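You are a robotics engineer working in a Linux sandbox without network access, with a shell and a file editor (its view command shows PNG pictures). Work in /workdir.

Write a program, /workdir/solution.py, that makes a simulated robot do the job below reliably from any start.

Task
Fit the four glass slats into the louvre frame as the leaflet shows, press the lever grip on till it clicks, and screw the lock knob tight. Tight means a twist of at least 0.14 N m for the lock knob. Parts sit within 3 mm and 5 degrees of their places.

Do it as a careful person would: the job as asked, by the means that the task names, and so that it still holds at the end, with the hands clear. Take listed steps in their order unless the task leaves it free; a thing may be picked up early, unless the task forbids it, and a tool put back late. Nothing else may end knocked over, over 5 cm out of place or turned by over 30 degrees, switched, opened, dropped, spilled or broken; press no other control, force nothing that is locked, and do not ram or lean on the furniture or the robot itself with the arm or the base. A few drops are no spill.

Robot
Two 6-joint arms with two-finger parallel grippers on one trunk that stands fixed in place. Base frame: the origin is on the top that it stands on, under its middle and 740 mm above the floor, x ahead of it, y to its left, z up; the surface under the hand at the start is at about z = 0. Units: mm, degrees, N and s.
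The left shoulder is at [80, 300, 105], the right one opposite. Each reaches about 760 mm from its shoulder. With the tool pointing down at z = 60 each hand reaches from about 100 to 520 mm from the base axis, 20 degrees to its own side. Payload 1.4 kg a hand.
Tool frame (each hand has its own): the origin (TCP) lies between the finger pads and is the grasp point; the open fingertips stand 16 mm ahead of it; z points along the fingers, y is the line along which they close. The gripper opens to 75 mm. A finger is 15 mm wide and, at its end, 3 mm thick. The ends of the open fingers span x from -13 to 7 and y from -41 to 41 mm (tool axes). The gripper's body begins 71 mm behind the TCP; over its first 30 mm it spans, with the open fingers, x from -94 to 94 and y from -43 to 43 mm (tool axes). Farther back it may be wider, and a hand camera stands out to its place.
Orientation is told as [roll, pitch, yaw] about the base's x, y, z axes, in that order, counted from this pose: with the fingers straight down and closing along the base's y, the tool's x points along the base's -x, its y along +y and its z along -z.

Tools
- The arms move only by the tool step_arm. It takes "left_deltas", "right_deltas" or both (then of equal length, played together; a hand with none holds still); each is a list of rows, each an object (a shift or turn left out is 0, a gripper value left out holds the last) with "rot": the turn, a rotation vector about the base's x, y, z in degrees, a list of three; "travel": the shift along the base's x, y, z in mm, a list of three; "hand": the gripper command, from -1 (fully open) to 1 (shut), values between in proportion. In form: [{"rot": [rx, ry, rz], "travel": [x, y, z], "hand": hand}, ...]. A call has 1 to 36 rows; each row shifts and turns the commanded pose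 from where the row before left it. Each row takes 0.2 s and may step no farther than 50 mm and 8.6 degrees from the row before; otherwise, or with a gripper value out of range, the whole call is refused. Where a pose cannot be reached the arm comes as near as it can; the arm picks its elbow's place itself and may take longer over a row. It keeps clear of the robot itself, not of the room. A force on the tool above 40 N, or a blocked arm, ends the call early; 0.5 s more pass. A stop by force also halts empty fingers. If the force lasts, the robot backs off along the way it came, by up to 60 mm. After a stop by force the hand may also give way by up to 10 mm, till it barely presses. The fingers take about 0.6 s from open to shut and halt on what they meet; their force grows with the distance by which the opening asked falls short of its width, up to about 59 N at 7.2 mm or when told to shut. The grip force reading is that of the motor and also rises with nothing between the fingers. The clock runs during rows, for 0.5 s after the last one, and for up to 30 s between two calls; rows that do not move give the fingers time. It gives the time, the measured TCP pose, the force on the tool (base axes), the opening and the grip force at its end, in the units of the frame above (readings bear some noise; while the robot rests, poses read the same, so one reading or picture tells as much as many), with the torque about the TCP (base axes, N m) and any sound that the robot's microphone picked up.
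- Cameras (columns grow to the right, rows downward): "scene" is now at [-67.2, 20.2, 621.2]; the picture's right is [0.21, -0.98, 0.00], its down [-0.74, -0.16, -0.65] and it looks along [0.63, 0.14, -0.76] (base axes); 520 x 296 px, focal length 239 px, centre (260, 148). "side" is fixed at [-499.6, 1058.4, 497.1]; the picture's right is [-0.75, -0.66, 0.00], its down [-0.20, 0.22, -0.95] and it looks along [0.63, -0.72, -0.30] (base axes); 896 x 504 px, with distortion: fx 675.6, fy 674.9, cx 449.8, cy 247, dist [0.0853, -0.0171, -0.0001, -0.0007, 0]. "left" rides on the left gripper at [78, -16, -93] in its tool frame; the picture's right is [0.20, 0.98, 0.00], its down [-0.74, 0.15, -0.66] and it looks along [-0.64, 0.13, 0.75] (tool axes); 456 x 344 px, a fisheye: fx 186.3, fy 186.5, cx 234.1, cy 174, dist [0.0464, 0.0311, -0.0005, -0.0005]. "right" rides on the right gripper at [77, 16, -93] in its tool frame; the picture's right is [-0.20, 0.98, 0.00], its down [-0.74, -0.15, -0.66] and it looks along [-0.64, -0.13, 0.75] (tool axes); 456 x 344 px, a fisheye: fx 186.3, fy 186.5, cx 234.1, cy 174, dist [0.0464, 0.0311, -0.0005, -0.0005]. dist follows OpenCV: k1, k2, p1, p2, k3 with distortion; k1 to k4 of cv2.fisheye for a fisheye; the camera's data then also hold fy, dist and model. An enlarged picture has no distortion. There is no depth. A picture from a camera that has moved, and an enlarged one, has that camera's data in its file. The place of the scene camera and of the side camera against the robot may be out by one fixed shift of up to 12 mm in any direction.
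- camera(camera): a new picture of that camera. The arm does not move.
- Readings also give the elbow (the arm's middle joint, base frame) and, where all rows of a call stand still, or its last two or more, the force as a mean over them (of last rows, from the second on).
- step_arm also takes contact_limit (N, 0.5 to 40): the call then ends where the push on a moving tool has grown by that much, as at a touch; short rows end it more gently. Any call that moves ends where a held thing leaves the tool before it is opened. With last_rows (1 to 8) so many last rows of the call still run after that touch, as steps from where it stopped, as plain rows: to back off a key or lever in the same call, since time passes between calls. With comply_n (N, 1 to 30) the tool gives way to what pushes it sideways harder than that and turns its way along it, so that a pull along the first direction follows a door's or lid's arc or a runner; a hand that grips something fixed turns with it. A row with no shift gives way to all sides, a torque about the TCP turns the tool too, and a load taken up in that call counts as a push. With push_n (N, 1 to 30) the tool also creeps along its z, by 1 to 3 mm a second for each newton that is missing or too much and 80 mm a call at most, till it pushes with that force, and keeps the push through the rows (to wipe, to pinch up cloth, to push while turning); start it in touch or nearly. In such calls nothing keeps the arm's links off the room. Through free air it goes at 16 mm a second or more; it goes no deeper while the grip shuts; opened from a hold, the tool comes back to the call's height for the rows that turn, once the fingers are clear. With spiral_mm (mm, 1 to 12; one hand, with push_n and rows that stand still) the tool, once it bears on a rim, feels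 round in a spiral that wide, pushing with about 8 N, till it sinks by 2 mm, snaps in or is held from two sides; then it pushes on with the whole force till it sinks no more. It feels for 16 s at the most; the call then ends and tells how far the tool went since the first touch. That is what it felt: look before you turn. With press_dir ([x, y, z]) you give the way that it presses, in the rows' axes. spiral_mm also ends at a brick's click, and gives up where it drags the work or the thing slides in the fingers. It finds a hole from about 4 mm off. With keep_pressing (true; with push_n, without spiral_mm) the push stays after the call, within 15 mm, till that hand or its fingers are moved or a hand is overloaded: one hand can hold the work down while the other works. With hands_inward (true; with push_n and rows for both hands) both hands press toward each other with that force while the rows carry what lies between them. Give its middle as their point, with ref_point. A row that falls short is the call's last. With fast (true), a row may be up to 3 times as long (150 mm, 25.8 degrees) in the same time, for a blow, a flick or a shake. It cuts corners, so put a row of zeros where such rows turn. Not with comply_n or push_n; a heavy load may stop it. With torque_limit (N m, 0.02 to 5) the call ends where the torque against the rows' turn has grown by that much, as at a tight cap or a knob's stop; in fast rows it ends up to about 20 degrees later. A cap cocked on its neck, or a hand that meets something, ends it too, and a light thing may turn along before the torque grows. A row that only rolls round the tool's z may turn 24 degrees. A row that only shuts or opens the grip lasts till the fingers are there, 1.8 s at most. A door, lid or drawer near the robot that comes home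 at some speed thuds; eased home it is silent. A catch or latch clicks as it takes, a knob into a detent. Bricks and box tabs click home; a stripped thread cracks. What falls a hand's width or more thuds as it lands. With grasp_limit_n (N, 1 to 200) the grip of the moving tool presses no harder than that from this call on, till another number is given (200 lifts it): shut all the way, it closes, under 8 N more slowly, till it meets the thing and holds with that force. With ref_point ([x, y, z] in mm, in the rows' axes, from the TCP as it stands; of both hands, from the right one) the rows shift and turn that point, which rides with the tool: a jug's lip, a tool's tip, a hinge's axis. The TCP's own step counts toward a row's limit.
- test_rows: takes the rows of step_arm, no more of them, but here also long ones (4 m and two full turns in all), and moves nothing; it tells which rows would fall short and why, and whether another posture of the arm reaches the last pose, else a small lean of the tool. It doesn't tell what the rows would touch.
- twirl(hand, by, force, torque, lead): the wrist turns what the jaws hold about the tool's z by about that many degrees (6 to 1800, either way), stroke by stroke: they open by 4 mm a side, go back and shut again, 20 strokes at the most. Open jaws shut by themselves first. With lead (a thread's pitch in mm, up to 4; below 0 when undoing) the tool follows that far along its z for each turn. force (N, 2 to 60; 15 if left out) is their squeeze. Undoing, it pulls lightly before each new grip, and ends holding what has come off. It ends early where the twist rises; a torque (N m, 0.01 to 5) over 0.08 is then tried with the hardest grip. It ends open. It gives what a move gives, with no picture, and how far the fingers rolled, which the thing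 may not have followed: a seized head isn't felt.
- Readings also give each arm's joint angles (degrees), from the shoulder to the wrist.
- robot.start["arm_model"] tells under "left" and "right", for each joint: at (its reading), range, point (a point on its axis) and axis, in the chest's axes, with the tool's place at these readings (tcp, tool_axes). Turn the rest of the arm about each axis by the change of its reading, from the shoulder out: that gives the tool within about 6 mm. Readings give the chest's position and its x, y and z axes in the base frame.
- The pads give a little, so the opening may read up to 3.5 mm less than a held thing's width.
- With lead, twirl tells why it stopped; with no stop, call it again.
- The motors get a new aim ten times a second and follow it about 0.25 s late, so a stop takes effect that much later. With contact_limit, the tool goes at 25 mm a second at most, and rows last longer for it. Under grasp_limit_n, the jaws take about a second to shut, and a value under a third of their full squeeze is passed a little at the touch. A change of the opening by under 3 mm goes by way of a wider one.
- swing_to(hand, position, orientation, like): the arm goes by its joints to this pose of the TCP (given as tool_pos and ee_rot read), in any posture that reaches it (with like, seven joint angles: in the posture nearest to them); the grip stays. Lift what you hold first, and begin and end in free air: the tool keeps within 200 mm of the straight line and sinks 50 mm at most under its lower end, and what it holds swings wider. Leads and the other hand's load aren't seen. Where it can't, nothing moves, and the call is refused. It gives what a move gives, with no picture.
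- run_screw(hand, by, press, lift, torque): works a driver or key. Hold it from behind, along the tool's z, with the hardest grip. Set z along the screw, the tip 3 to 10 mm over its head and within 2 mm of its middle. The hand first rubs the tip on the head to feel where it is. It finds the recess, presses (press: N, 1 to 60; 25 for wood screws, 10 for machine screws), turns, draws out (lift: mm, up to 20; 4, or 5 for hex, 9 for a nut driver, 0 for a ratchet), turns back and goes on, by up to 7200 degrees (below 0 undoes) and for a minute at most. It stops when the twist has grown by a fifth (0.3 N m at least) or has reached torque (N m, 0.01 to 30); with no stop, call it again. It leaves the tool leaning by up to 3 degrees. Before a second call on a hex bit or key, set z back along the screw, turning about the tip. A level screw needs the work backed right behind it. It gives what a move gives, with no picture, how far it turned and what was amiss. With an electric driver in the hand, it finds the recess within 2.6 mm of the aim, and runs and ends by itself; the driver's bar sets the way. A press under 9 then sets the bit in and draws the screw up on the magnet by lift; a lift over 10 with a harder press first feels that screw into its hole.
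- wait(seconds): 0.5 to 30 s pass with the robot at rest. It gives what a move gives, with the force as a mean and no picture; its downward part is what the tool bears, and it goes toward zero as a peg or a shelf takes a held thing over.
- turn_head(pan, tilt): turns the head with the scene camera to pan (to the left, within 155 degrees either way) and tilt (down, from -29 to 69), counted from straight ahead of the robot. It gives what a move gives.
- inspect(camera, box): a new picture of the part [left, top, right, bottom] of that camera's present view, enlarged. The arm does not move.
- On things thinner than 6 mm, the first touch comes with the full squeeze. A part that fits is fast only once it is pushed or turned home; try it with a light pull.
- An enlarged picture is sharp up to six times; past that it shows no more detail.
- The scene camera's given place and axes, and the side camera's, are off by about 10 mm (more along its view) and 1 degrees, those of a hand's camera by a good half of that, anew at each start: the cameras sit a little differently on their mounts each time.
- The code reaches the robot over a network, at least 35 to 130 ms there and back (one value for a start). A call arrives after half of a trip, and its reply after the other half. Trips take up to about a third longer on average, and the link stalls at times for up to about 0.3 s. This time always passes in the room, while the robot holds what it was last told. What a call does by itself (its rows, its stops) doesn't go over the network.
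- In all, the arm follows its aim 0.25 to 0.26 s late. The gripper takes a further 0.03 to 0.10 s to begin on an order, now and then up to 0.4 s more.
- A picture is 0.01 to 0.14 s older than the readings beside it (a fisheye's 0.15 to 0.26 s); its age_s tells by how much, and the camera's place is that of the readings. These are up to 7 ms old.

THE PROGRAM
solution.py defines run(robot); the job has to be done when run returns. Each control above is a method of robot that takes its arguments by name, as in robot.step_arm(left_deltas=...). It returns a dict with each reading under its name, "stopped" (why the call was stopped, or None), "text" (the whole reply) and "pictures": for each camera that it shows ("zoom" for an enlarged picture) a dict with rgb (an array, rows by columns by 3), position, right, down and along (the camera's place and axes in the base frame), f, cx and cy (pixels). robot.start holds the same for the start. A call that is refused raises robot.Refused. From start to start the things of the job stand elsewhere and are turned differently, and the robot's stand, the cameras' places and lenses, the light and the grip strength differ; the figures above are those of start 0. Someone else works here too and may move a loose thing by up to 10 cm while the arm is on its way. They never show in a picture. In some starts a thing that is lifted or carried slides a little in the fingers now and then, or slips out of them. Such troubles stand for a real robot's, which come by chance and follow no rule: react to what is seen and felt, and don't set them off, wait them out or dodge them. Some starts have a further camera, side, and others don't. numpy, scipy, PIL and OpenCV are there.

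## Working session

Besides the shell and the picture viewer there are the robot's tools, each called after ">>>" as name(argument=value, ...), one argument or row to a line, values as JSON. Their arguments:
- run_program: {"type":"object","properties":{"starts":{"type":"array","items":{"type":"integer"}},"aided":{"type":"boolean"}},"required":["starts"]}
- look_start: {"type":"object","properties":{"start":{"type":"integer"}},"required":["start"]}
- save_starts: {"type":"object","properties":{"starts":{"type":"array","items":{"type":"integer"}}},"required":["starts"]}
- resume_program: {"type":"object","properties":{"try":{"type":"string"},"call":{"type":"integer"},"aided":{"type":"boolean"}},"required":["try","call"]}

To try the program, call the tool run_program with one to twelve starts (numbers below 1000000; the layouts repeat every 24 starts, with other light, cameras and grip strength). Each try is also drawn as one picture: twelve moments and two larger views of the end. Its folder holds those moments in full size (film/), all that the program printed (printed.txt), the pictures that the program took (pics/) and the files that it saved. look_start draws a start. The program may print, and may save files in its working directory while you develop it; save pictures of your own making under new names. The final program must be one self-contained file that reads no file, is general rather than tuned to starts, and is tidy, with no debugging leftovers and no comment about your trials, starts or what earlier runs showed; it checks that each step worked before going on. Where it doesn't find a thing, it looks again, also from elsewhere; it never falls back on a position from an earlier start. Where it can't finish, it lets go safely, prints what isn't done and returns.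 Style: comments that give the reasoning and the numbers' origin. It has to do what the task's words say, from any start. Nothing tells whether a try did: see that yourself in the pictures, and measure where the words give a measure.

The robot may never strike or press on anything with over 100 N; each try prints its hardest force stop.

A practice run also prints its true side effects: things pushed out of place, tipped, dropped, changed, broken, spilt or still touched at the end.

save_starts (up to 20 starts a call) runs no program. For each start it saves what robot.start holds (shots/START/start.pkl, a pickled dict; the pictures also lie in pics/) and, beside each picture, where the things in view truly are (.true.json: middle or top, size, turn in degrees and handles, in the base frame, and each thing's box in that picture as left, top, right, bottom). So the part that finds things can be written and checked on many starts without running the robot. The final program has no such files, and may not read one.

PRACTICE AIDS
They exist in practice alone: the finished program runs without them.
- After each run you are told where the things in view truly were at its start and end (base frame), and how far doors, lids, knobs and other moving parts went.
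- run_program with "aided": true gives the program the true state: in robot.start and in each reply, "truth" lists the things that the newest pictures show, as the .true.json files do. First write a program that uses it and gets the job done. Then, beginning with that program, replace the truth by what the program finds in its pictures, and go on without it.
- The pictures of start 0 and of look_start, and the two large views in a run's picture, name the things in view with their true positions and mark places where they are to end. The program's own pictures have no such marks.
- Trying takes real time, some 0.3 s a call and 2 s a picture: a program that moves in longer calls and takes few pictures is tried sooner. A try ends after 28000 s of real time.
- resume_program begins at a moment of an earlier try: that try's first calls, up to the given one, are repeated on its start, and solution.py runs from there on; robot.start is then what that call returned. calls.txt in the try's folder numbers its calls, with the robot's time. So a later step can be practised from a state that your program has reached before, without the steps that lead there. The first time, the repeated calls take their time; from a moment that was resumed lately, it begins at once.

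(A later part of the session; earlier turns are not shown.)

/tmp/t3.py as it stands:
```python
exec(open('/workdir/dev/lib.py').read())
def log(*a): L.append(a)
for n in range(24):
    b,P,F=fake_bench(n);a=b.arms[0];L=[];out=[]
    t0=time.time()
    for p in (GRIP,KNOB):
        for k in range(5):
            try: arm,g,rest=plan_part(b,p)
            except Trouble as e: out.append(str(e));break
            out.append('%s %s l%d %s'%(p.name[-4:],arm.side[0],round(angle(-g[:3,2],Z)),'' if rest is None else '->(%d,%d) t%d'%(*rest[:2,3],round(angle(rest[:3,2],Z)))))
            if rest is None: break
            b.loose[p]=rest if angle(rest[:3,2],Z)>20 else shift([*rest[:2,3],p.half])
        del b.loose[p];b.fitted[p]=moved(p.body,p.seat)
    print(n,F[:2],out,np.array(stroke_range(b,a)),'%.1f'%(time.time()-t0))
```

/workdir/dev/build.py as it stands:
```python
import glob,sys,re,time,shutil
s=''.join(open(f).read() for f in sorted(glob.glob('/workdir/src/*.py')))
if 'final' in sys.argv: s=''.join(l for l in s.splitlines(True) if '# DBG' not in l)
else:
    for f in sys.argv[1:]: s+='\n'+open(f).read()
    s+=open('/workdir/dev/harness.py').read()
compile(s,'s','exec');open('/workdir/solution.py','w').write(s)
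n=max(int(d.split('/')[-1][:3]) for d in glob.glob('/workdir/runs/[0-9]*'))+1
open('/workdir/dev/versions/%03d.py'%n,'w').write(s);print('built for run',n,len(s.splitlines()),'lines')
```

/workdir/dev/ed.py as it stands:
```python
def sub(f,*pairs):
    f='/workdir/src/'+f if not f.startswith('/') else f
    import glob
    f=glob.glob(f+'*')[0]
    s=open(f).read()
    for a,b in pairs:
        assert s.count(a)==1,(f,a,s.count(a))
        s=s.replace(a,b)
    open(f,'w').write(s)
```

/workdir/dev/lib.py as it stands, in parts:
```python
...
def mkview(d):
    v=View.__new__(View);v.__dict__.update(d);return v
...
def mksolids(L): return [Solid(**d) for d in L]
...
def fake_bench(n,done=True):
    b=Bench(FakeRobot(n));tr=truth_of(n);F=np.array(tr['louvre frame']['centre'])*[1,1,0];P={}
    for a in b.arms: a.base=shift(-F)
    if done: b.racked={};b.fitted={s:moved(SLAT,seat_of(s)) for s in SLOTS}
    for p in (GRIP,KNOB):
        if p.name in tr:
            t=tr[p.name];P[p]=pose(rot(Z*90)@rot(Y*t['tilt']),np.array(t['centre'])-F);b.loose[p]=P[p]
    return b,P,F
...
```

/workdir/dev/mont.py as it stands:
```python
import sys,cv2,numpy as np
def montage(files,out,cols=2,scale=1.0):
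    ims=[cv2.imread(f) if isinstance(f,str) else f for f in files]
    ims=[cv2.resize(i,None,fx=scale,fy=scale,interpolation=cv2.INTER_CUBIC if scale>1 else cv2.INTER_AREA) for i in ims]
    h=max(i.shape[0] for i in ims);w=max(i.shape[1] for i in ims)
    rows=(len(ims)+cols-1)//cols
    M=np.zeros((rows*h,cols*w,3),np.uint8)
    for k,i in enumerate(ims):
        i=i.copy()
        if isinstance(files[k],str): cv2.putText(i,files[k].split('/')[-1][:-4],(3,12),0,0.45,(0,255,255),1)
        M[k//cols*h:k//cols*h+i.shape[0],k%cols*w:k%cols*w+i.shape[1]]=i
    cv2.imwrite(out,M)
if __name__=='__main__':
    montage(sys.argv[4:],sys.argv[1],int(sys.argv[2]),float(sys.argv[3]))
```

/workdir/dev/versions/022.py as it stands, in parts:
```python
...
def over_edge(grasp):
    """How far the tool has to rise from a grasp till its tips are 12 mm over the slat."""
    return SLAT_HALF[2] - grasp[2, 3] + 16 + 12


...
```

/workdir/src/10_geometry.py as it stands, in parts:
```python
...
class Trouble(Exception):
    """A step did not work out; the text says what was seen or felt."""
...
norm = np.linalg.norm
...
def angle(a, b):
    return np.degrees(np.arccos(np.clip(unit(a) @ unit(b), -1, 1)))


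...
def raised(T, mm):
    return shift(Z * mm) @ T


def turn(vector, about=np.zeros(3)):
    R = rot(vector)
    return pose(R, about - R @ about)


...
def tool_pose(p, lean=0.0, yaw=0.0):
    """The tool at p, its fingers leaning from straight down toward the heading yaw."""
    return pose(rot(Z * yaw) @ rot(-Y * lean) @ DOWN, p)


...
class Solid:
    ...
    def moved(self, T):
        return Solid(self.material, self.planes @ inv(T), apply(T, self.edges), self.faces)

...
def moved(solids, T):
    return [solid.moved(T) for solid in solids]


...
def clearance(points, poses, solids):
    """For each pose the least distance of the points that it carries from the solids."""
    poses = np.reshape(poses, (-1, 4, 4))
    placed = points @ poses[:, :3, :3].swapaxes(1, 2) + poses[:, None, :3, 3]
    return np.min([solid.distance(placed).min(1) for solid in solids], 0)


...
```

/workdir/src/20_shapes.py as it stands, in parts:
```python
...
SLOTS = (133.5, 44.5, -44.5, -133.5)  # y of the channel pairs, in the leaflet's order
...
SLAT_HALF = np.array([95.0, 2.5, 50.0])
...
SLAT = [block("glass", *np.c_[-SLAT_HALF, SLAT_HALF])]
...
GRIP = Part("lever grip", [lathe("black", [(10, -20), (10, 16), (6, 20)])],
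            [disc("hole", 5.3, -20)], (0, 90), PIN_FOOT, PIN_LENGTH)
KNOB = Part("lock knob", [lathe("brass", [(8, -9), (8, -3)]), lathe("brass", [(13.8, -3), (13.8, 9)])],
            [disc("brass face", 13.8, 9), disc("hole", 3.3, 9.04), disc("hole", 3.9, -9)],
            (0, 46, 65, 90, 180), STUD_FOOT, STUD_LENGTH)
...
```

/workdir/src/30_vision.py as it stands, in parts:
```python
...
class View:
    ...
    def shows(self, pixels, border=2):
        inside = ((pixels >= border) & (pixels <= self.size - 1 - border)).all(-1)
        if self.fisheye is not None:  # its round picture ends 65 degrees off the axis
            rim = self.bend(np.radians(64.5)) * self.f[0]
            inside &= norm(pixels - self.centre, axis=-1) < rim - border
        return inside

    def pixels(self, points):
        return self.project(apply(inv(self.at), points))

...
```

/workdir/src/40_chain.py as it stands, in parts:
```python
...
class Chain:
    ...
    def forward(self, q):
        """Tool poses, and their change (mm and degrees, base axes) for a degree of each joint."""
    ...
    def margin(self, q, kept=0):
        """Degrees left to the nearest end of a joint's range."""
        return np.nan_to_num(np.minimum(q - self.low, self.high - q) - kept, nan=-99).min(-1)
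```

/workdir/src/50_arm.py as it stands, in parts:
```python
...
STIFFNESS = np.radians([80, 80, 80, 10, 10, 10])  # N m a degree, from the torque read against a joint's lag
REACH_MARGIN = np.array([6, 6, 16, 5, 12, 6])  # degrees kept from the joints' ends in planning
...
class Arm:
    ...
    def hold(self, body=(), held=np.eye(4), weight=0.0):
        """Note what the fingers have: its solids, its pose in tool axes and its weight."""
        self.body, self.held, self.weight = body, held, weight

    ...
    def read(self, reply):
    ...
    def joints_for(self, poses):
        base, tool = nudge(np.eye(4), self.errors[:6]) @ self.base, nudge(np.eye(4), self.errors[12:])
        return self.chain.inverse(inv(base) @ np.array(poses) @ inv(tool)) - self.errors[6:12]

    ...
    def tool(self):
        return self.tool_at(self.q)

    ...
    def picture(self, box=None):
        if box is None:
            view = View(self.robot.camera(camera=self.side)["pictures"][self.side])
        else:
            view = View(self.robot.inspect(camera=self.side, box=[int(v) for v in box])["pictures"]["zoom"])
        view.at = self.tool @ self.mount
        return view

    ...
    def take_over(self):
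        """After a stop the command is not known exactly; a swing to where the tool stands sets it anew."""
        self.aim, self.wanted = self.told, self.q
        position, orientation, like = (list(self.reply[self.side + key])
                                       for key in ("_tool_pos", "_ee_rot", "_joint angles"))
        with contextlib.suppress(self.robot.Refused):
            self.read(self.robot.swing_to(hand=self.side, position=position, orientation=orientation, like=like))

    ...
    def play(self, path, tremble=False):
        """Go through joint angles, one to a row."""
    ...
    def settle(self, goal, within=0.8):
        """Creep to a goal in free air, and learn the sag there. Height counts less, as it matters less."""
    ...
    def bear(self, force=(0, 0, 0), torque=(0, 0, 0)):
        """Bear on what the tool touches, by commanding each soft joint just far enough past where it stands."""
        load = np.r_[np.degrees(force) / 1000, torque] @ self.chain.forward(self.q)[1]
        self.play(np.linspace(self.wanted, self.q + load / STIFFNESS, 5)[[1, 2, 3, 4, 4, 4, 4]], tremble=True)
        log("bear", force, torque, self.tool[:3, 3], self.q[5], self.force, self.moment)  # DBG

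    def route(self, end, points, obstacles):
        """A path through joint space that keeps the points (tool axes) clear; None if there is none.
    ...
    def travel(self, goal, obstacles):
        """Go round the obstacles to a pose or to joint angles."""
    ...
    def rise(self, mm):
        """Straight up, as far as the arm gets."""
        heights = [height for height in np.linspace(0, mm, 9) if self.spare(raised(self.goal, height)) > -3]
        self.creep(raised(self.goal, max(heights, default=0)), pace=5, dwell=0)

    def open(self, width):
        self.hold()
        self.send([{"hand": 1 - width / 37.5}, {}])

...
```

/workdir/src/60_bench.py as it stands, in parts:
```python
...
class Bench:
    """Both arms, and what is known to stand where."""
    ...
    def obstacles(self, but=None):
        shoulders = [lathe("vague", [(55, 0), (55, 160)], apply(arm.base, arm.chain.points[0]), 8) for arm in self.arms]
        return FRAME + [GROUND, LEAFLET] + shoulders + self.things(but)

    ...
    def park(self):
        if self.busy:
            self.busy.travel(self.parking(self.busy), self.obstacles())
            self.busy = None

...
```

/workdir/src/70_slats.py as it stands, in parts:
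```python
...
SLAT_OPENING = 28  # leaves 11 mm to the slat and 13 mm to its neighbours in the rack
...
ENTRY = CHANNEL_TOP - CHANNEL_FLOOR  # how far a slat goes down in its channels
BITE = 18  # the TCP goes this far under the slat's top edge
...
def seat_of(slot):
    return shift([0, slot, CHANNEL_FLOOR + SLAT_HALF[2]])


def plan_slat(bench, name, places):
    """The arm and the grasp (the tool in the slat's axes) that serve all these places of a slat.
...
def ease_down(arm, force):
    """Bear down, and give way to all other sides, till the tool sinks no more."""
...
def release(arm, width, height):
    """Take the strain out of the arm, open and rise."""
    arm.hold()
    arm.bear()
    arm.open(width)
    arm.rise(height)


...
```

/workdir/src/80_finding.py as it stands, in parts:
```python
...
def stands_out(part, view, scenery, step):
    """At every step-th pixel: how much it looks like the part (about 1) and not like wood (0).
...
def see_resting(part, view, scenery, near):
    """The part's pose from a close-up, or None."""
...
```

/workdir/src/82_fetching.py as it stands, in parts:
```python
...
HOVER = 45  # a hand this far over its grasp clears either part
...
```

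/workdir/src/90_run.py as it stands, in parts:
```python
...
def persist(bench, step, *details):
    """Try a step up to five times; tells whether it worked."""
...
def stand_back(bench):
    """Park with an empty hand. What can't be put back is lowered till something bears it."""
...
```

```bash
cd /workdir && python3 - <<'EOF'
import sys; sys.path.insert(0,'dev')
from ed import sub
sub('10',('''    """A step did not work out; the text says what was seen or felt."""
''','''    """A step did not work out; the text says what was seen or felt."""


class Shortfall(Trouble):
    """The robot went only as far as it could without meeting itself."""
'''))
sub('50',('''    def spare(self, poses):
        """Degrees by which the poses keep within the planning range of the joints."""
        return self.chain.margin(self.joints_for(poses), REACH_MARGIN)
''','''    def leeway(self, q):
        """Degrees left of the joints' planning range; 3 mm of room to the arm's own shoulder count as one.

        By test_rows, the robot keeps the hand's middle 118 mm and its camera 65 mm from the shoulder's middle.
        """
        middles = self.chain.forward(q)[0][..., :3, :] @ np.c_[[-40, 0, -56, 1], [83, 1.3 * self.mount[1, 3], -110, 1]]
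        out = norm(middles[..., :2, :] - self.chain.points[0, :2, None], axis=-2)
        room = np.hypot(out - 20, middles[..., 2, :] - self.chain.points[1, 2]) - [118, 65]
        return np.fmin(self.chain.margin(q, REACH_MARGIN), (room.min(-1) - 10) / 3)

    def spare(self, poses):
        return self.leeway(self.joints_for(poses))
'''),
('''        try:
            self.read(self.robot.step_arm(**{self.side + "_deltas": rows}, **options))
            reason = self.reply["stopped"] or ("short by" in self.reply["text"] and "fell short of its aim")
        except self.robot.Refused as refusal:
            reason = f"refused: {refusal}"
        if reason:
            self.take_over()
            raise Trouble(f"the {self.side} arm {reason}")
''','''        try:
            self.read(self.robot.step_arm(**{self.side + "_deltas": rows}, **options))
            if self.reply["stopped"]:
                trouble = Trouble(f"the {self.side} arm {self.reply['stopped']}")
            elif "short by" in self.reply["text"]:
                trouble = Shortfall(f"the {self.side} arm fell short of its aim")
            else:
                return
        except self.robot.Refused as refusal:
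            trouble = Trouble(f"the {self.side} arm refused: {refusal}")
        self.take_over()
        raise trouble
'''),
('''        self.play(np.vstack([path] + [path[-1]] * dwell), tremble=True)
''','''        with contextlib.suppress(Shortfall):
            self.play(np.vstack([path] + [path[-1]] * dwell), tremble=True)
'''),
('''        self.play(np.linspace(self.wanted, self.q + load / STIFFNESS, 5)[[1, 2, 3, 4, 4, 4, 4]], tremble=True)
''','''        with contextlib.suppress(Shortfall):
            self.play(np.linspace(self.wanted, self.q + load / STIFFNESS, 5)[[1, 2, 3, 4, 4, 4, 4]], tremble=True)
'''),
('''        path = self.route(end, points, obstacles) if''','''        for _ in range(6):  # out of a channel or off a post the only way is up
            if clearance(points, self.goal, obstacles) < 1:
                self.rise(20)
        path = self.route(end, points, obstacles) if'''))
sub('82',('spare = arm.chain.margin(q, REACH_MARGIN).min(0)','spare = arm.leeway(q).min(0)'))
sub('70',('''        costs = abs(x + 16 + 0.5 * lean) + 0.7 * abs(lean - 25) + 0.04 * stretch ** 2
        usable = arm.chain.margin(q, REACH_MARGIN).min(0) > 0
''','''        cramp = np.maximum(9 - arm.leeway(q[-1]), 0)  # a slat that has slid in the fingers needs more room
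        costs = abs(x + 16 + 0.5 * lean) + 0.7 * abs(lean - 25) + 0.04 * stretch ** 2 + 0.5 * cramp ** 2
        usable = arm.leeway(q).min(0) > 0
'''),('arm.joints_for(np.array(places) @ grasp)[:, 2])','arm.joints_for(np.array(places) @ grasp)[:, 2], arm.spare(np.array(places) @ grasp))'),
('''    arm.hold()
    arm.bear()
''','''    arm.hold()
    with contextlib.suppress(Trouble):
        arm.bear()
'''))
sub('90',('''    with contextlib.suppress(Trouble):
        if arm and arm.body:
            ease_down(arm, 4)
            release(arm, arm.width + 20, HOVER)
    persist(bench, Bench.park)
''','''    if arm and arm.body:
        ease_down(arm, 4)
        release(arm, arm.width + 20, HOVER)
    bench.park()
'''),('''    stand_back(bench)
    print''','''    persist(bench, stand_back)
    print'''))
EOF
cat /tmp/t6.py; cat > /tmp/t6.py <<'EOF'
exec(open('/workdir/dev/lib.py').read())
def log(*a): L.append(a)
for n in (0,4,5,6,7,8,10,11,13,22):
    b,P,F=fake_bench(n,False);L=[];b.loose={}
    for slot in SLOTS:
        g=max(b.racked);src=b.racked[g];seat=seat_of(slot)
        try: plan_slat(b,g,[src,raised(src,46),raised(seat,ENTRY+20),seat])
        except Trouble as e: print(e)
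        del b.racked[g];b.fitted[slot]=moved(SLAT,seat)
    print(n,F[:2],' | '.join('%s x%d l%d el%d lee%d/%d'%(l[1][0],l[2],round(l[3]),l[4].min(),l[5].min(),l[5][-1]) for l in L))
EOF
python3 /tmp/t6.py; python3 /tmp/t3.py
```

```text
exec(open('/workdir/dev/lib.py').read())
L=[]
def log(*a): L.append(a)
for F in [(x,y) for x in (315,365) for y in (90,140,190,240,290)]:
    b,P,_=fake_bench(0,False);b.loose={};s='';t0=time.time()
    for a in b.arms: a.base=shift([-F[0],-F[1],0]);a.width=5
    for g,sl in zip(RACK,SLOTS):
        T=b.racked[g];S=seat_of(sl)
        try: a,gr=plan_slat(b,g,[T,raised(T,46),raised(S,ENTRY+20),S])
        except Trouble: s+=' NONE';del b.racked[g];continue
        del b.racked[g];s+=' | %s x%d l%d e%d'%(a.side[0],L[-1][2],round(L[-1][3]),L[-1][4].min())
        for slide in (0,15):
            held=inv(gr)@shift(-Z*slide);a.wanted=a.joints_for(raised(T@gr,40))[0];a.hold(SLAT,held);a.play=lambda p:L.append(p)
            try: a.travel(raised(S,ENTRY+20)@inv(held),b.obstacles());s+=' %d'%len(L[-1])
            except Trouble: s+=' X'
        b.fitted[sl]=moved(SLAT,S)
    print(F,s,'%.1f'%(time.time()-t0))
0 [365. 190.] l x-30 l30 el61 lee13/21 | l x-40 l50 el69 lee14/14 | l x-40 l55 el56 lee18/18 | r x-40 l50 el67 lee16/32
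4 [315. 290.] l x-30 l25 el93 lee9/21 | l x-30 l25 el83 lee10/10 | l x-30 l25 el70 lee10/16 | l x-30 l30 el58 lee8/34
5 [365.  90.] l x-40 l55 el47 lee10/10 | r x-60 l60 el47 lee4/19 | r x-40 l45 el65 lee14/37 | r x-30 l25 el66 lee3/28
6 [315. 140.] l x-30 l35 el54 lee6/6 | l x-40 l55 el54 lee11/11 | r x-40 l55 el60 lee7/23 | r x-30 l30 el66 lee2/27
7 [315. 190.] l x-30 l25 el65 lee9/9 | l x-40 l45 el68 lee7/7 | l x-40 l55 el58 lee16/16 | r x-40 l45 el65 lee8/32
8 [315. 240.] l x-30 l25 el81 lee10/13 | l x-30 l25 el68 lee10/11 | l x-40 l45 el71 lee17/17 | l x-50 l65 el70 lee12/15
10 [365. 290.] l x-30 l25 el85 lee11/33 | l x-30 l25 el75 lee13/24 | l x-30 l30 el67 lee15/26 | l x-40 l45 el69 lee24/26
11 [315.  90.] l x-40 l55 el50 lee7/7 | r x-60 l60 el45 lee2/17 | r x-40 l45 el69 lee4/34 | r x-30 l25 el75 lee3/27
13 [365. 140.] l x-40 l50 el67 lee12/12 | l x-40 l55 el52 lee14/14 | r x-40 l55 el59 lee10/26 | r x-30 l35 el64 lee9/34
22 [365. 240.] l x-30 l25 el73 lee12/26 | l x-30 l30 el64 lee14/22 | l x-40 l45 el67 lee22/22 | l x-50 l65 el72 lee15/15
0 [365. 190.] ['grip l l65 ->(-130,360) t12', 'grip l l20 ', 'knob l l40 ->(-130,360) t0', 'knob l l0 '] [  43.94 -136.06] 2.3
1 [365. 190.] ['grip l l20 ', 'knob l l75 ->(-130,360) t46', 'knob l l15 ->(-130,360) t0', 'knob l l0 '] [  43.93 -136.07] 1.9
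2 [365. 190.] ['grip l l20 ', 'knob l l0 '] [  43.93 -136.07] 0.3
3 [365. 190.] ['grip l l20 ', 'knob l l0 '] [  43.93 -136.07] 0.2
4 [315. 290.] ['grip l l20 ', 'knob l l5 ->(-130,360) t0', 'knob l l0 '] [  55.01 -124.99] 0.3
5 [365.  90.] ['grip l l20 ', 'knob l l0 '] [  32.69 -147.31] 0.2
6 [315. 140.] ['grip l l20 ', 'knob l l0 '] [  29.65 -150.35] 0.1
7 [315. 190.] ['grip l l70 ->(-130,360) t90', 'grip l l55 ', 'knob l l0 '] [  35.47 -144.53] 2.0
8 [315. 240.] ['grip l l75 ->(-130,360) t90', 'grip l l55 ', 'knob l l0 '] [  43.6 -136.4] 2.1
9 [315. 240.] ['grip l l20 ', 'knob l l0 '] [  43.54 -136.46] 0.2
10 [365. 290.] ['grip l l20 ', 'knob l l0 '] [  62.68 -117.32] 0.1
11 [315.  90.] ['grip l l20 ', 'knob l l0 '] [  25.38 -154.62] 0.2
12 [365. 190.] ['grip l l20 ', 'knob l l0 '] [  43.96 -136.04] 0.2
13 [365. 140.] ['grip l l20 ', 'knob l l0 '] [  37.6 -142.4] 0.2
14 [365.  90.] ['grip l l20 ', 'knob l l0 '] [  32.66 -147.34] 0.2
15 [365. 190.] ['grip l l20 ', 'knob l l0 '] [  43.93 -136.07] 0.2
16 [365. 190.] ['grip l l65 ->(-130,360) t12', 'grip l l20 ', 'knob l l0 '] [  43.97 -136.03] 2.6
17 [315. 140.] ['grip l l20 ', 'knob l l0 '] [  29.62 -150.38] 0.2
18 [315. 190.] ['grip l l20 ', 'knob l l0 '] [  35.5 -144.5] 0.2
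19 [365. 140.] ['grip l l0 ->(-70,360) t0', 'grip l l20 ', 'knob l l0 '] [  37.61 -142.39] 1.0
20 [365. 190.] ['grip l l20 ', 'knob l l0 '] [  43.93 -136.07] 0.2
21 [365. 190.] ['grip l l0 ->(-130,360) t0', 'grip l l20 ', 'knob l l0 '] [  43.93 -136.07] 0.8
22 [365. 240.] ['grip l l20 ', 'knob l l0 '] [  52.19 -127.81] 0.1
23 [365. 190.] ['grip l l20 ', 'knob l l0 '] [  43.94 -136.06] 0.3
```

```bash
cd /workdir && while pgrep -f xrest.py >/dev/null; do sleep 5; done; cat /tmp/xrest.log; ls -la dev/rests | head -30
```

```text
total 175656
drwxr-xr-x 2 agent agent     4096 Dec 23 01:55 .
drwxr-xr-x 5 agent agent     4096 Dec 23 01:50 ..
-rw-r--r-- 1 agent agent 16378565 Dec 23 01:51 023_start48.pkl
-rw-r--r-- 1 agent agent 11054224 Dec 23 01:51 023_start52.pkl
-rw-r--r-- 1 agent agent  7404696 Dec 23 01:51 023_start53.pkl
-rw-r--r-- 1 agent agent  4961961 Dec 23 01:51 023_start55.pkl
-rw-r--r-- 1 agent agent  7404805 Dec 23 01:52 023_start57.pkl
-rw-r--r-- 1 agent agent  7404860 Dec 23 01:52 023_start58.pkl
-rw-r--r-- 1 agent agent        5 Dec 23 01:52 023_start59.pkl
-rw-r--r-- 1 agent agent  8632670 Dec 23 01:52 023_start61.pkl
-rw-r--r-- 1 agent agent  6190099 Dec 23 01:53 023_start64.pkl
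-rw-r--r-- 1 agent agent 17075273 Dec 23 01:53 023_start67.pkl
-rw-r--r-- 1 agent agent 15681696 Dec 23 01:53 023_start69.pkl
-rw-r--r-- 1 agent agent 17075012 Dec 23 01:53 024_start72.pkl
-rw-r--r-- 1 agent agent  9825922 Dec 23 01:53 024_start73.pkl
-rw-r--r-- 1 agent agent  4960322 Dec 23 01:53 024_start74.pkl
-rw-r--r-- 1 agent agent  5225866 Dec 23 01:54 024_start75.pkl
-rw-r--r-- 1 agent agent        5 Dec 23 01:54 024_start78.pkl
-rw-r--r-- 1 agent agent  7416326 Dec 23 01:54 024_start79.pkl
-rw-r--r-- 1 agent agent  5921006 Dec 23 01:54 024_start83.pkl
-rw-r--r-- 1 agent agent  4960322 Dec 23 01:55 024_start84.pkl
-rw-r--r-- 1 agent agent  7416379 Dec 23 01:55 024_start88.pkl
-rw-r--r-- 1 agent agent  7416325 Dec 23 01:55 024_start91.pkl
-rw-r--r-- 1 agent agent  7416379 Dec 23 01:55 024_start93.pkl
```

```bash
cd /workdir && cat > dev/evrest.py <<'EOF'
exec(open('/workdir/dev/lib.py').read())
def log(*a): pass
def load(maxn=12):
    for f in sorted(glob.glob('/workdir/dev/rests/*.pkl')):
        for e in pickle.load(open(f,'rb'))[:maxn]:
            v=mkview(e['view']);v.rgb=v.rgb.astype(np.float32)
            yield e,(GRIP if 'grip' in e['part'] else KNOB),v,mksolids(e['scenery'])
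if __name__=='__main__' and 'stat' in sys.argv:
  ims=[]
  for e,p,v,sc in load():
    if p is not (GRIP if 'grip' in sys.argv else KNOB): continue
    lk,_=stands_out(p,v,sc,2);px=(v.pixels(e['true'])/2).round().astype(int);r=max(1,int(5*v.f[0]/norm(e['true']-v.at[:3,3])/2))
    if not v.shows(px*2): continue
    w=lk[px[1]-r:px[1]+r+1,px[0]-r:px[0]+r+1];col=np.median(v.rgb[2*(px[1]-r):2*(px[1]+r+1),2*(px[0]-r):2*(px[0]+r+1)].reshape(-1,3),0)
    bg=np.median(v.rgb[::2,::2][np.isfinite(lk)],0)
    ok=(e['result'] is not None) if e['kind']=='see_resting' else [int(norm(x-e['true'])) for x in e['result']]
    print(e['run'],e['call'],e['kind'][:5],'lk %.2f'%np.nanmedian(w),col.astype(int),bg.astype(int),ok)
EOF
python3 dev/evrest.py stat grip 2>/dev/null | awk '{print}' | cut -c1-90 | sort -k5 -n | head -50
```

```text
023_start67 162 spots lk nan [65 29 17] [114  72  38] [66]
023_start67 163 see_r lk nan [64 28 15] [166 128  79] False
023_start69 167 spots lk nan [67 34 22] [141  95  58] [24, 200, 62]
023_start69 168 see_r lk nan [62 28 16] [169 135  88] False
023_start69 169 see_r lk nan [65 29 17] [187 151 100] False
023_start48 201 see_r lk 0.63 [44 38 32] [82 54 34] False
023_start48 202 see_r lk 0.63 [61 53 46] [91 60 40] False
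024_start72 190 see_r lk 0.66 [54 48 39] [109  71  43] False
024_start72 189 see_r lk 0.70 [58 52 43] [112  74  43] False
023_start55 163 see_r lk 0.84 [41 37 29] [109  73  41] True
024_start93 172 see_r lk 0.87 [53 45 35] [129  91  63] True
024_start84 170 spots lk 0.90 [60 50 43] [142  95  61] [10, 279, 237]
024_start91 171 see_r lk 0.90 [62 55 46] [151 111  79] True
023_start52 131 spots lk 0.92 [63 47 30] [187 128  84] [10, 271, 225]
024_start75 148 spots lk 0.92 [60 50 39] [147 104  71] [273, 9, 217]
024_start72 171 see_r lk 0.93 [54 48 40] [122  80  47] True
023_start58 137 see_r lk 0.94 [36 26 15] [158 118  89] True
024_start88 166 see_r lk 0.94 [39 28 18] [140 102  72] True
024_start88 171 see_r lk 0.95 [37 26 16] [137 101  72] True
024_start88 165 spots lk 0.96 [42 31 20] [158 118  82] [14]
023_start48 189 see_r lk 0.98 [52 48 45] [121  80  54] True
023_start48 195 see_r lk 0.98 [44 38 32] [112  70  41] True
023_start48 208 see_r lk 0.98 [53 48 45] [122  80  54] True
024_start93 171 spots lk 0.98 [55 47 39] [142 102  70] [11]
023_start58 149 see_r lk 0.99 [31 22 12] [146 111  80] True
024_start88 143 see_r lk 0.99 [54 51 45] [149 112  80] True
024_start79 175 see_r lk 1.00 [74 64 55] [156 103  64] True
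024_start91 170 spots lk 1.00 [53 47 40] [148 113  78] [9]
024_start91 176 see_r lk 1.00 [38 29 22] [141 108  84] True
023_start53 177 see_r lk 1.01 [34 22 13] [141  97  66] True
023_start58 145 see_r lk 1.01 [29 21 12] [127  92  67] True
024_start75 150 see_r lk 1.01 [57 47 36] [149 113  72] True
023_start52 132 see_r lk 1.02 [58 42 27] [190 135  83] True
024_start74 165 see_r lk 1.02 [30 23 14] [147 112  84] True
024_start88 170 spots lk 1.03 [38 27 17] [149 109  74] [10]
024_start72 164 spots lk 1.04 [65 60 54] [154 109  72] [2, 326, 262]
024_start72 165 see_r lk 1.04 [60 56 51] [150 104  70] True
024_start79 170 see_r lk 1.04 [75 66 56] [161 106  66] True
024_start84 176 spots lk 1.04 [37 24 14] [141  93  60] [11]
024_start93 177 see_r lk 1.04 [34 24 16] [136  99  72] True
023_start55 149 see_r lk 1.05 [60 54 43] [148 102  63] True
023_start64 167 see_r lk 1.05 [40 34 27] [127  85  56] True
024_start72 184 see_r lk 1.05 [59 53 44] [148  97  56] True
024_start88 150 see_r lk 1.05 [49 46 39] [117  81  51] True
023_start58 148 spots lk 1.06 [28 19 10] [146 111  74] [13]
023_start61 159 spots lk 1.06 [23 17  9] [111  85  59] [8]
023_start61 162 spots lk 1.06 [24 18  9] [111  84  59] [8]
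023_start64 173 see_r lk 1.06 [40 34 28] [131  88  59] True
023_start57 184 see_r lk 1.07 [35 26 16] [139  97  66] True
023_start58 136 spots lk 1.07 [33 23 13] [141  98  68] [8, 238, 320]
```

```bash
cd /workdir && python3 - <<'EOF'
import sys; sys.path.insert(0,'dev')
from ed import sub
sub('80',('''    likeness = np.nan_to_num(stands_out(part, view, scenery, step)[0] - 0.58).astype(np.float32)
''','''    likeness = stands_out(part, view, scenery, step)[0]
    # Wood in the hand's shadow lessens the contrast, so it is scaled to the strongest 2 % of the picture.
    strongest = max(np.percentile(np.nan_to_num(likeness), 98), 0.55)
    likeness = np.nan_to_num(likeness / strongest - 0.54).astype(np.float32)
'''))
EOF
cat >> dev/evrest.py <<'EOF'
if __name__=='__main__' and 'fit' in sys.argv:
  n=0
  for e,p,v,sc in load(16):
    if e['kind']!='see_resting' or p is not (GRIP if 'grip' in sys.argv else KNOB): continue
    near=e['args'][0];there=norm(near-e['true'])<35
    T=see_resting(p,v,sc,near);n+=1
    f=lambda T:None if T is None else '%.1f %d'%(norm(T[:3,3]-e['true']),angle(T[:3,2],Z)-e['tilt'])
    good=(T is None) if not there else (T is not None and norm(T[:3,3]-e['true'])<2.2 and abs(angle(T[:3,2],Z)-e['tilt'])<6)
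    if not good or (T is None)!=(e['result'] is None): print(e['run'],e['call'],p.name,'there',there,'was',f(e['result']),'now',f(T))
  print(n)
EOF
(python3 dev/evrest.py fit grip > /tmp/g.txt & python3 dev/evrest.py fit knob > /tmp/k.txt; wait); cat /tmp/g.txt /tmp/k.txt;  python3 dev/evrest.py stat knob 2>/dev/null | cut -c1-90 | sort -k5 -n | head -12
```

```text
023_start48 201 lever grip there True was None now 0.9 0
023_start48 202 lever grip there True was None now 0.9 0
023_start48 220 lever grip there True was None now 0.8 0
023_start55 163 lever grip there True was 3.4 0 now 3.4 0
023_start64 167 lever grip there True was 2.7 0 now 2.7 0
023_start64 173 lever grip there True was 4.0 0 now 4.0 0
023_start67 163 lever grip there True was None now 0.6 0
023_start67 178 lever grip there True was None now 0.5 0
023_start67 179 lever grip there True was None now None
023_start69 168 lever grip there True was None now 0.5 0
023_start69 169 lever grip there True was None now None
024_start72 189 lever grip there True was None now 1.0 0
024_start72 190 lever grip there True was None now 1.0 0
024_start72 199 lever grip there True was None now 1.1 0
024_start72 200 lever grip there True was None now 1.1 0
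024_start75 156 lever grip there True was 2.2 0 now 2.2 0
024_start83 175 lever grip there True was 2.4 0 now 2.4 0
024_start88 166 lever grip there True was 3.1 0 now 3.1 0
82
024_start73 208 lock knob there True was 3.2 0 now 3.2 0
45
023_start58 137 spots lk 0.74 [231 220 206] [141  99  68] [9]
023_start58 138 see_r lk 0.74 [253 252 252] [170 133 105] True
023_start64 154 spots lk 0.82 [232 209 141] [183 130  87] [5]
023_start58 193 spots lk 0.89 [37 21  1] [128  87  54] [4, 399, 310]
024_start79 228 spots lk 0.89 [132  97  30] [179 129  89] [2]
024_start84 171 spots lk 0.91 [255 245 227] [143  95  62] [4]
024_start79 229 see_r lk 0.92 [126  93  29] [195 151  95] True
023_start57 174 see_r lk 0.95 [243 218 105] [178 138  89] True
023_start69 157 spots lk 0.96 [228 218 146] [161 118  81] [5]
024_start83 226 spots lk 0.96 [128  95  30] [134  99  69] [3, 118, 310]
024_start84 172 see_r lk 0.96 [254 245 225] [150 103  73] True
024_start91 213 see_r lk 0.97 [206 165  57] [180 140  96] True
```

```bash
cd /workdir && cat dev/slips.py; python3 dev/slips.py 023; python3 dev/slips.py 024
```

```text
"""slips.py RUN...: how far held things slid against the told tool pose (aided runs)"""
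import pickle,glob,sys,numpy as np
from scipy.spatial.transform import Rotation as Ro
np.set_printoptions(precision=0,suppress=True,linewidth=200)
for d in sorted(sum((glob.glob(f'/workdir/runs/{a}*/rec.pkl') for a in sys.argv[1:]),[])):
    rec=pickle.load(open(d,'rb'));out=[];n=0
    for s in('left','right'):
        last=None
        for i,(name,k,r) in enumerate(rec):
            if s+'_width' not in r or s+'_deltas' not in k: continue
            if r.get('stopped'): out.append(f'{i}:STOP {r["stopped"][:22]}')
            p=np.array(r[s+'_tool_pos']);T=[t for t in r.get('truth') or [] if t['name'] in('glass slat','lever grip','lock knob')]
            if r[s+'_grip_force']>25 and T:
                t=min(T,key=lambda t:np.linalg.norm(t['centre']-p));o=Ro.from_euler('xyz',r[s+'_ee_rot'],degrees=True).inv().apply(t['centre']-p)
                n+=last is None
                if last is None: t0=r['time']
                elif np.linalg.norm(o-last)>4: out.append(f'{i}:{t["name"][-4:]}{o-last} +{r["time"]-t0:.0f}s w{r[s+"_width"]}')
                last=o
            else: last=None
    print(d.split('/')[-2],n,'; '.join(out).replace('.]',']').replace('. ',' ').replace('  ',' '))
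023_start48 4 25:slat[-4 0 -4] +3s w4.8; 27:slat[ -1 -16  4] +11s w4.8; 59:slat[ -2 -11  4] +11s w4.8; 70:slat[-5 -0 -0] +34s w4.8; 105:slat[-6 -6 3] +11s w4.8; 145:slat[11 -9 -4] +11s w4.8
023_start52 8 26:slat[ 2 13 -1] +12s w4.8; 58:slat[ 6 10 3] +12s w4.8; 86:slat[6 7 3] +10s w4.8; 112:slat[7 1 3] +10s w4.8; 149:grip[-2 -9 7] +12s w18.8; 189:knob[ 4 -1 -5] +8s w26.0; 214:knob[-9 -7 10] +12s w26.6; 215:knob[ 3 -5 -3] +18s w26.6
023_start53 7 32:slat[-11 -11  7] +13s w4.8; 193:grip[-26 16 -1] +12s w18.4; 194:grip[5 2 2] +15s w18.4; 231:knob[ 4 19 -5] +13s w26.4; 232:knob[-3 3 3] +18s w26.4; 98:slat[-7 -3 -4] +12s w4.8; 126:slat[-5 -3 -4] +11s w4.8; 150:slat[-15  1 -17] +3s w4.4; 152:slat[-7 -3 -4] +10s w4.4
023_start55 4 123:slat[-5 1 -2] +11s w4.8
023_start57 7 27:slat[ -4 -14  2] +12s w4.6; 58:slat[ -5 -12  2] +11s w4.6; 59:slat[-4 -0 -3] +14s w4.6; 84:slat[-3 -6 5] +11s w4.6; 189:grip[0 6 1] +12s w18.9; 227:knob[-2 8 1] +13s w26.5; 128:slat[-8 3 0] +11s w4.6
023_start58 7 27:slat[-5 -1 1] +12s w4.8; 80:slat[-17  1 -18] +3s w4.5; 199:knob[-4 4 1] +12s w25.9
023_start59 2 32:slat[-5 -9 3] +13s w4.6; 45:slat[4 2 0] +47s w4.6; 79:slat[ 9 -1 -2] +12s w4.6; 85:slat[-13  3  5] +25s w4.6; 96:slat[11 -3 -3] +61s w4.6; 102:slat[-13  4  6] +75s w4.6; 113:slat[12 -4 -4] +110s w4.6; 119:slat[-13  4  5] +127s w4.6; 130:slat[13 -4 -3] +163s w4.6; 136:slat[-13  3  5] +180s w4.6; 147:slat[13 -4 -3] +216s w4.6; 153:slat[-13  5  5] +230s w4.6; 164:slat[-2 2 4] +260s w4.6; 165:slat[-3 5 -0] +263s w4.6
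023_start61 10 27:slat[ 0 -9 5] +11s w4.7; 56:slat[ 2 -6 5] +11s w4.7; 168:grip[-5 6 2] +12s w18.7; 210:knob[-2 5 -1] +12s w27.0; 330:STOP stopped in row 5 (left; 355:STOP stopped in row 5 (left; 98:slat[ 2 -2 -4] +12s w4.7; 126:slat[ 3 -4 -2] +10s w4.7
023_start64 4 27:slat[-4 7 -0] +12s w4.7; 53:slat[-3 5 -2] +11s w4.7; 86:slat[-0 4 -1] +12s w4.7; 130:slat[ 5 -1 -0] +11s w4.7
023_start67 4 27:slat[ 1 -7 5] +11s w4.7; 57:slat[ 2 -6 6] +11s w4.7; 96:slat[-4 -2 -3] +11s w4.7
023_start69 4 27:slat[ -9 -22  2] +11s w4.7; 56:slat[-11 -13  5] +12s w4.7; 88:slat[-7 -7 5] +11s w4.7
024_start72 5 27:slat[ -6 -15 -0] +11s w4.8; 28:slat[-4 -1 -3] +12s w4.8; 56:slat[ -2 -11  4] +11s w4.8; 91:slat[-1 -7 4] +11s w4.8; 178:STOP stopped in row 9 (left; 178:grip[-20  3 -73] +6s w0.0; 130:slat[ 7 -9 -5] +10s w4.8
024_start73 9 28:slat[-3 5 1] +11s w4.8; 193:knob[-2 0 5] +11s w26.5; 215:knob[-6 -2 5] +7s w25.8; 237:knob[ 1 -3 5] +12s w26.2; 238:knob[ 4 -0 -2] +18s w26.2; 120:slat[-4 7 1] +10s w4.8
024_start74 7 27:slat[ 2 -6 5] +11s w4.7; 57:slat[ 2 -6 4] +11s w4.7; 94:slat[ 3 -3 4] +11s w4.7; 181:grip[-3 4 1] +11s w18.8; 221:knob[-4 3 -1] +12s w26.9; 141:slat[-3 4 -0] +11s w4.7
024_start75 15 27:slat[ -6 -11  3] +12s w4.8; 53:slat[-5 -7 4] +11s w4.8; 81:slat[-3 -4 4] +12s w4.8; 164:grip[ 2 11 -1] +12s w18.8; 201:knob[ 7 5 -1] +12s w26.8
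024_start78 1 25:slat[-9 44 -3] +3s w4.8; 27:slat[-38 -38 12] +12s w4.6; 47:slat[ 11 -46 12] +85s w10.6
024_start79 9 184:grip[-4 2 2] +13s w18.7; 185:grip[-2 0 4] +20s w18.7; 236:knob[-6 2 0] +12s w26.8; 124:slat[-4 2 -2] +11s w4.7
024_start83 7 32:slat[-9 -7 5] +12s w4.8; 192:grip[-20 13  4] +12s w19.0; 235:knob[-3 18 -1] +12s w25.8; 236:knob[-5 2 0] +17s w25.8; 84:slat[ 5 -1 -3] +12s w4.8; 114:slat[ 17 -12 -3] +11s w4.8; 147:slat[ 14 -19 -3] +10s w4.8
024_start84 7 27:slat[-15 -15 -3] +11s w4.8; 55:slat[-10 -7  1] +11s w4.8; 82:slat[-6 -3 3] +11s w4.8; 184:grip[-3 17 1] +12s w18.8; 220:knob[ 3 14 0] +12s w26.2; 221:knob[-3 4 2] +17s w26.2; 127:slat[-6 1 -3] +10s w4.8
024_start88 8 27:slat[-6 5 -0] +11s w4.6; 54:slat[-3 5 -1] +11s w4.6; 157:grip[-7 -6 9] +10s w18.9; 178:grip[ 4 -2 -1] +12s w18.6; 121:slat[ 5 -1 -0] +10s w4.6
024_start91 8 27:slat[ 1 -8 6] +11s w4.7; 55:slat[ 3 -5 6] +11s w4.7; 183:grip[-2 5 0] +12s w18.7; 220:knob[-2 5 -0] +12s w26.9; 97:slat[-4 -1 -2] +11s w4.7
024_start93 8 27:slat[ -9 -22  3] +12s w4.8; 56:slat[-11 -14  4] +11s w4.8; 87:slat[-8 -7 5] +11s w4.8; 163:grip[ 0 -10  1] +7s w18.5; 184:grip[ 2 24 -2] +12s w18.9; 185:grip[ 3 -0 2] +15s w18.9; 223:knob[ 5 13 -0] +12s w25.5; 224:knob[-6 2 3] +17s w25.5
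```

```bash
cd /workdir && cp src/70_slats.py /tmp/70_old.py && python3 - <<'EOF'
import sys; sys.path.insert(0,'dev')
from ed import sub
sub('70',('''BITE = 18  # the TCP goes this far under the slat's top edge
OVER_EDGE = BITE + 16 + 12  # this far over its grasp, the fingertips clear the slat by 12 mm
''','''BITES = (26, 18)  # the TCP goes this far under the slat's top edge; the deeper hold is the safer
'''),
('''def plan_slat(''','''def over_edge(slat, tool):
    """How far the tool has to rise for its fingertips to clear the slat's top edge by 12 mm."""
    return slat[2, 3] + SLAT_HALF[2] + 16 + 12 - tool[2, 3]


def plan_slat('''),
('range(15, 66, 5), (0, 180))))','range(15, 66, 5), (0, 180), BITES)))'),
('''        grasps = np.array([turn(Z * yaw) @ tool_pose([x, 0, SLAT_HALF[2] - BITE], lean) for x, lean, yaw in choices])
''','''        grasps = np.array([turn(Z * yaw) @ tool_pose([x, 0, SLAT_HALF[2] - bite], lean)
                           for x, lean, yaw, bite in choices])
'''),
('x, lean, _ = choices.T','x, lean, _, bite = choices.T'),
('0.04 * stretch ** 2 + 0.5 * cramp ** 2','0.04 * stretch ** 2 + 0.5 * cramp ** 2 - bite'),
('''    arm.travel(raised(places[0] @ grasp, OVER_EDGE + 6), bench.obstacles())
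    arm.settle(raised(places[0] @ grasp, OVER_EDGE), within=3)
''','''    hover = over_edge(np.eye(4), grasp)
    arm.travel(raised(places[0] @ grasp, hover + 6), bench.obstacles())
    arm.settle(raised(places[0] @ grasp, hover), within=3)
'''),
('arm.settle(raised(slat @ grasp, OVER_EDGE), within=3)','arm.settle(raised(slat @ grasp, hover), within=3)'),
('''def take_slat(''','''def leave_slat(arm, place):
    release(arm, SLAT_OPENING, over_edge(place, arm.tool) + 6)


def take_slat('''),
('''        release(bench.busy, SLAT_OPENING, OVER_EDGE + 6)
''','''        leave_slat(bench.busy, seat)
'''),
('''        ease_down(arm, force)
        release(arm, SLAT_OPENING, OVER_EDGE + 6)
''','''        ease_down(arm, force)
        leave_slat(arm, arm.tool @ arm.held)
'''),
('arm.spare(np.array(places) @ grasp))','arm.spare(np.array(places) @ grasp), 50 - grasp[2, 3])'))
sub('90',('release(arm, SLAT_OPENING, OVER_EDGE + 6)','leave_slat(arm, bench.source)'))
EOF
grep -n 'OVER_EDGE\|BITE\b' src/*.py; sed -i "s|lee%d/%d'%|lee%d/%d b%d'%|; s|l\[5\]\[-1\])|l[5][-1],l[6])|" /tmp/t6.py; time python3 /tmp/t6.py
```

```text
0 [365. 190.] l x-30 l30 el64 lee15/20 b26 | l x-40 l45 el66 lee17/17 b26 | l x-60 l60 el65 lee11/11 b26 | r x-40 l50 el70 lee14/32 b26
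4 [315. 290.] l x-30 l25 el95 lee10/20 b26 | l x-30 l25 el85 lee8/8 b26 | l x-30 l25 el72 lee11/15 b26 | l x-30 l30 el61 lee10/32 b26
5 [365.  90.] l x-60 l55 el51 lee7/7 b26 | r x-60 l60 el50 lee2/19 b26 | r x-40 l45 el68 lee14/37 b26 | r x-30 l25 el69 lee5/30 b26
6 [315. 140.] l x-30 l30 el50 lee6/8 b26 | l x-40 l55 el54 lee11/11 b18 | r x-40 l45 el51 lee3/29 b26 | r x-30 l25 el64 lee0/25 b26
7 [315. 190.] l x-30 l25 el67 lee8/8 b26 | l x-40 l40 el66 lee8/8 b26 | l x-40 l45 el49 lee10/22 b26 | r x-40 l45 el68 lee10/34 b26
8 [315. 240.] l x-30 l25 el83 lee11/12 b26 | l x-30 l25 el70 lee10/10 b26 | l x-30 l30 el58 lee9/23 b26 | l x-40 l50 el59 lee16/24 b26
10 [365. 290.] l x-30 l25 el87 lee13/32 b26 | l x-30 l25 el77 lee15/23 b26 | l x-30 l30 el69 lee17/26 b26 | l x-40 l45 el71 lee24/24 b26
11 [315.  90.] l x-40 l55 el50 lee7/7 b18 | r x-60 l60 el48 lee1/17 b26 | r x-40 l45 el72 lee4/34 b26 | r x-30 l25 el77 lee5/29 b26
13 [365. 140.] l x-40 l45 el63 lee14/14 b26 | l x-60 l60 el62 lee6/6 b26 | r x-60 l60 el69 lee3/20 b26 | r x-30 l30 el60 lee5/30 b26
22 [365. 240.] l x-30 l25 el75 lee14/25 b26 | l x-30 l30 el66 lee16/21 b26 | l x-40 l45 el69 lee20/20 b26 | l x-50 l65 el73 lee14/14 b26
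real	0m13.129s
user	0m12.881s
sys	0m0.075s
```

```bash
cd /workdir && sed -i 's/0.5 \* cramp \*\* 2 - bite/0.5 * cramp ** 2 - 0.4 * bite/' src/70_slats.py && python3 /tmp/t6.py && python3 dev/build.py
```

```text
0 [365. 190.] l x-30 l30 el64 lee15/20 b26 | l x-40 l45 el66 lee17/17 b26 | l x-40 l55 el56 lee18/18 b18 | r x-40 l50 el70 lee14/32 b26
4 [315. 290.] l x-30 l25 el95 lee10/20 b26 | l x-30 l25 el85 lee8/8 b26 | l x-30 l25 el72 lee11/15 b26 | l x-30 l30 el61 lee10/32 b26
5 [365.  90.] l x-40 l55 el47 lee10/10 b18 | r x-60 l60 el50 lee2/19 b26 | r x-40 l45 el68 lee14/37 b26 | r x-30 l25 el69 lee5/30 b26
6 [315. 140.] l x-30 l30 el50 lee6/8 b26 | l x-40 l55 el54 lee11/11 b18 | r x-40 l55 el60 lee7/23 b18 | r x-30 l25 el64 lee0/25 b26
7 [315. 190.] l x-30 l25 el67 lee8/8 b26 | l x-40 l40 el66 lee8/8 b26 | l x-40 l55 el58 lee16/16 b18 | r x-40 l45 el68 lee10/34 b26
8 [315. 240.] l x-30 l25 el83 lee11/12 b26 | l x-30 l25 el70 lee10/10 b26 | l x-30 l30 el58 lee9/23 b26 | l x-40 l50 el59 lee16/24 b26
10 [365. 290.] l x-30 l25 el87 lee13/32 b26 | l x-30 l25 el77 lee15/23 b26 | l x-30 l30 el69 lee17/26 b26 | l x-40 l45 el71 lee24/24 b26
11 [315.  90.] l x-40 l55 el50 lee7/7 b18 | r x-60 l60 el48 lee1/17 b26 | r x-40 l45 el72 lee4/34 b26 | r x-30 l25 el77 lee5/29 b26
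13 [365. 140.] l x-40 l45 el63 lee14/14 b26 | l x-40 l55 el52 lee14/14 b18 | r x-40 l55 el59 lee10/26 b18 | r x-30 l30 el60 lee5/30 b26
22 [365. 240.] l x-30 l25 el75 lee14/25 b26 | l x-30 l30 el66 lee16/21 b26 | l x-40 l45 el69 lee20/20 b26 | l x-50 l65 el73 lee14/14 b26
built for run 26 1809 lines
```

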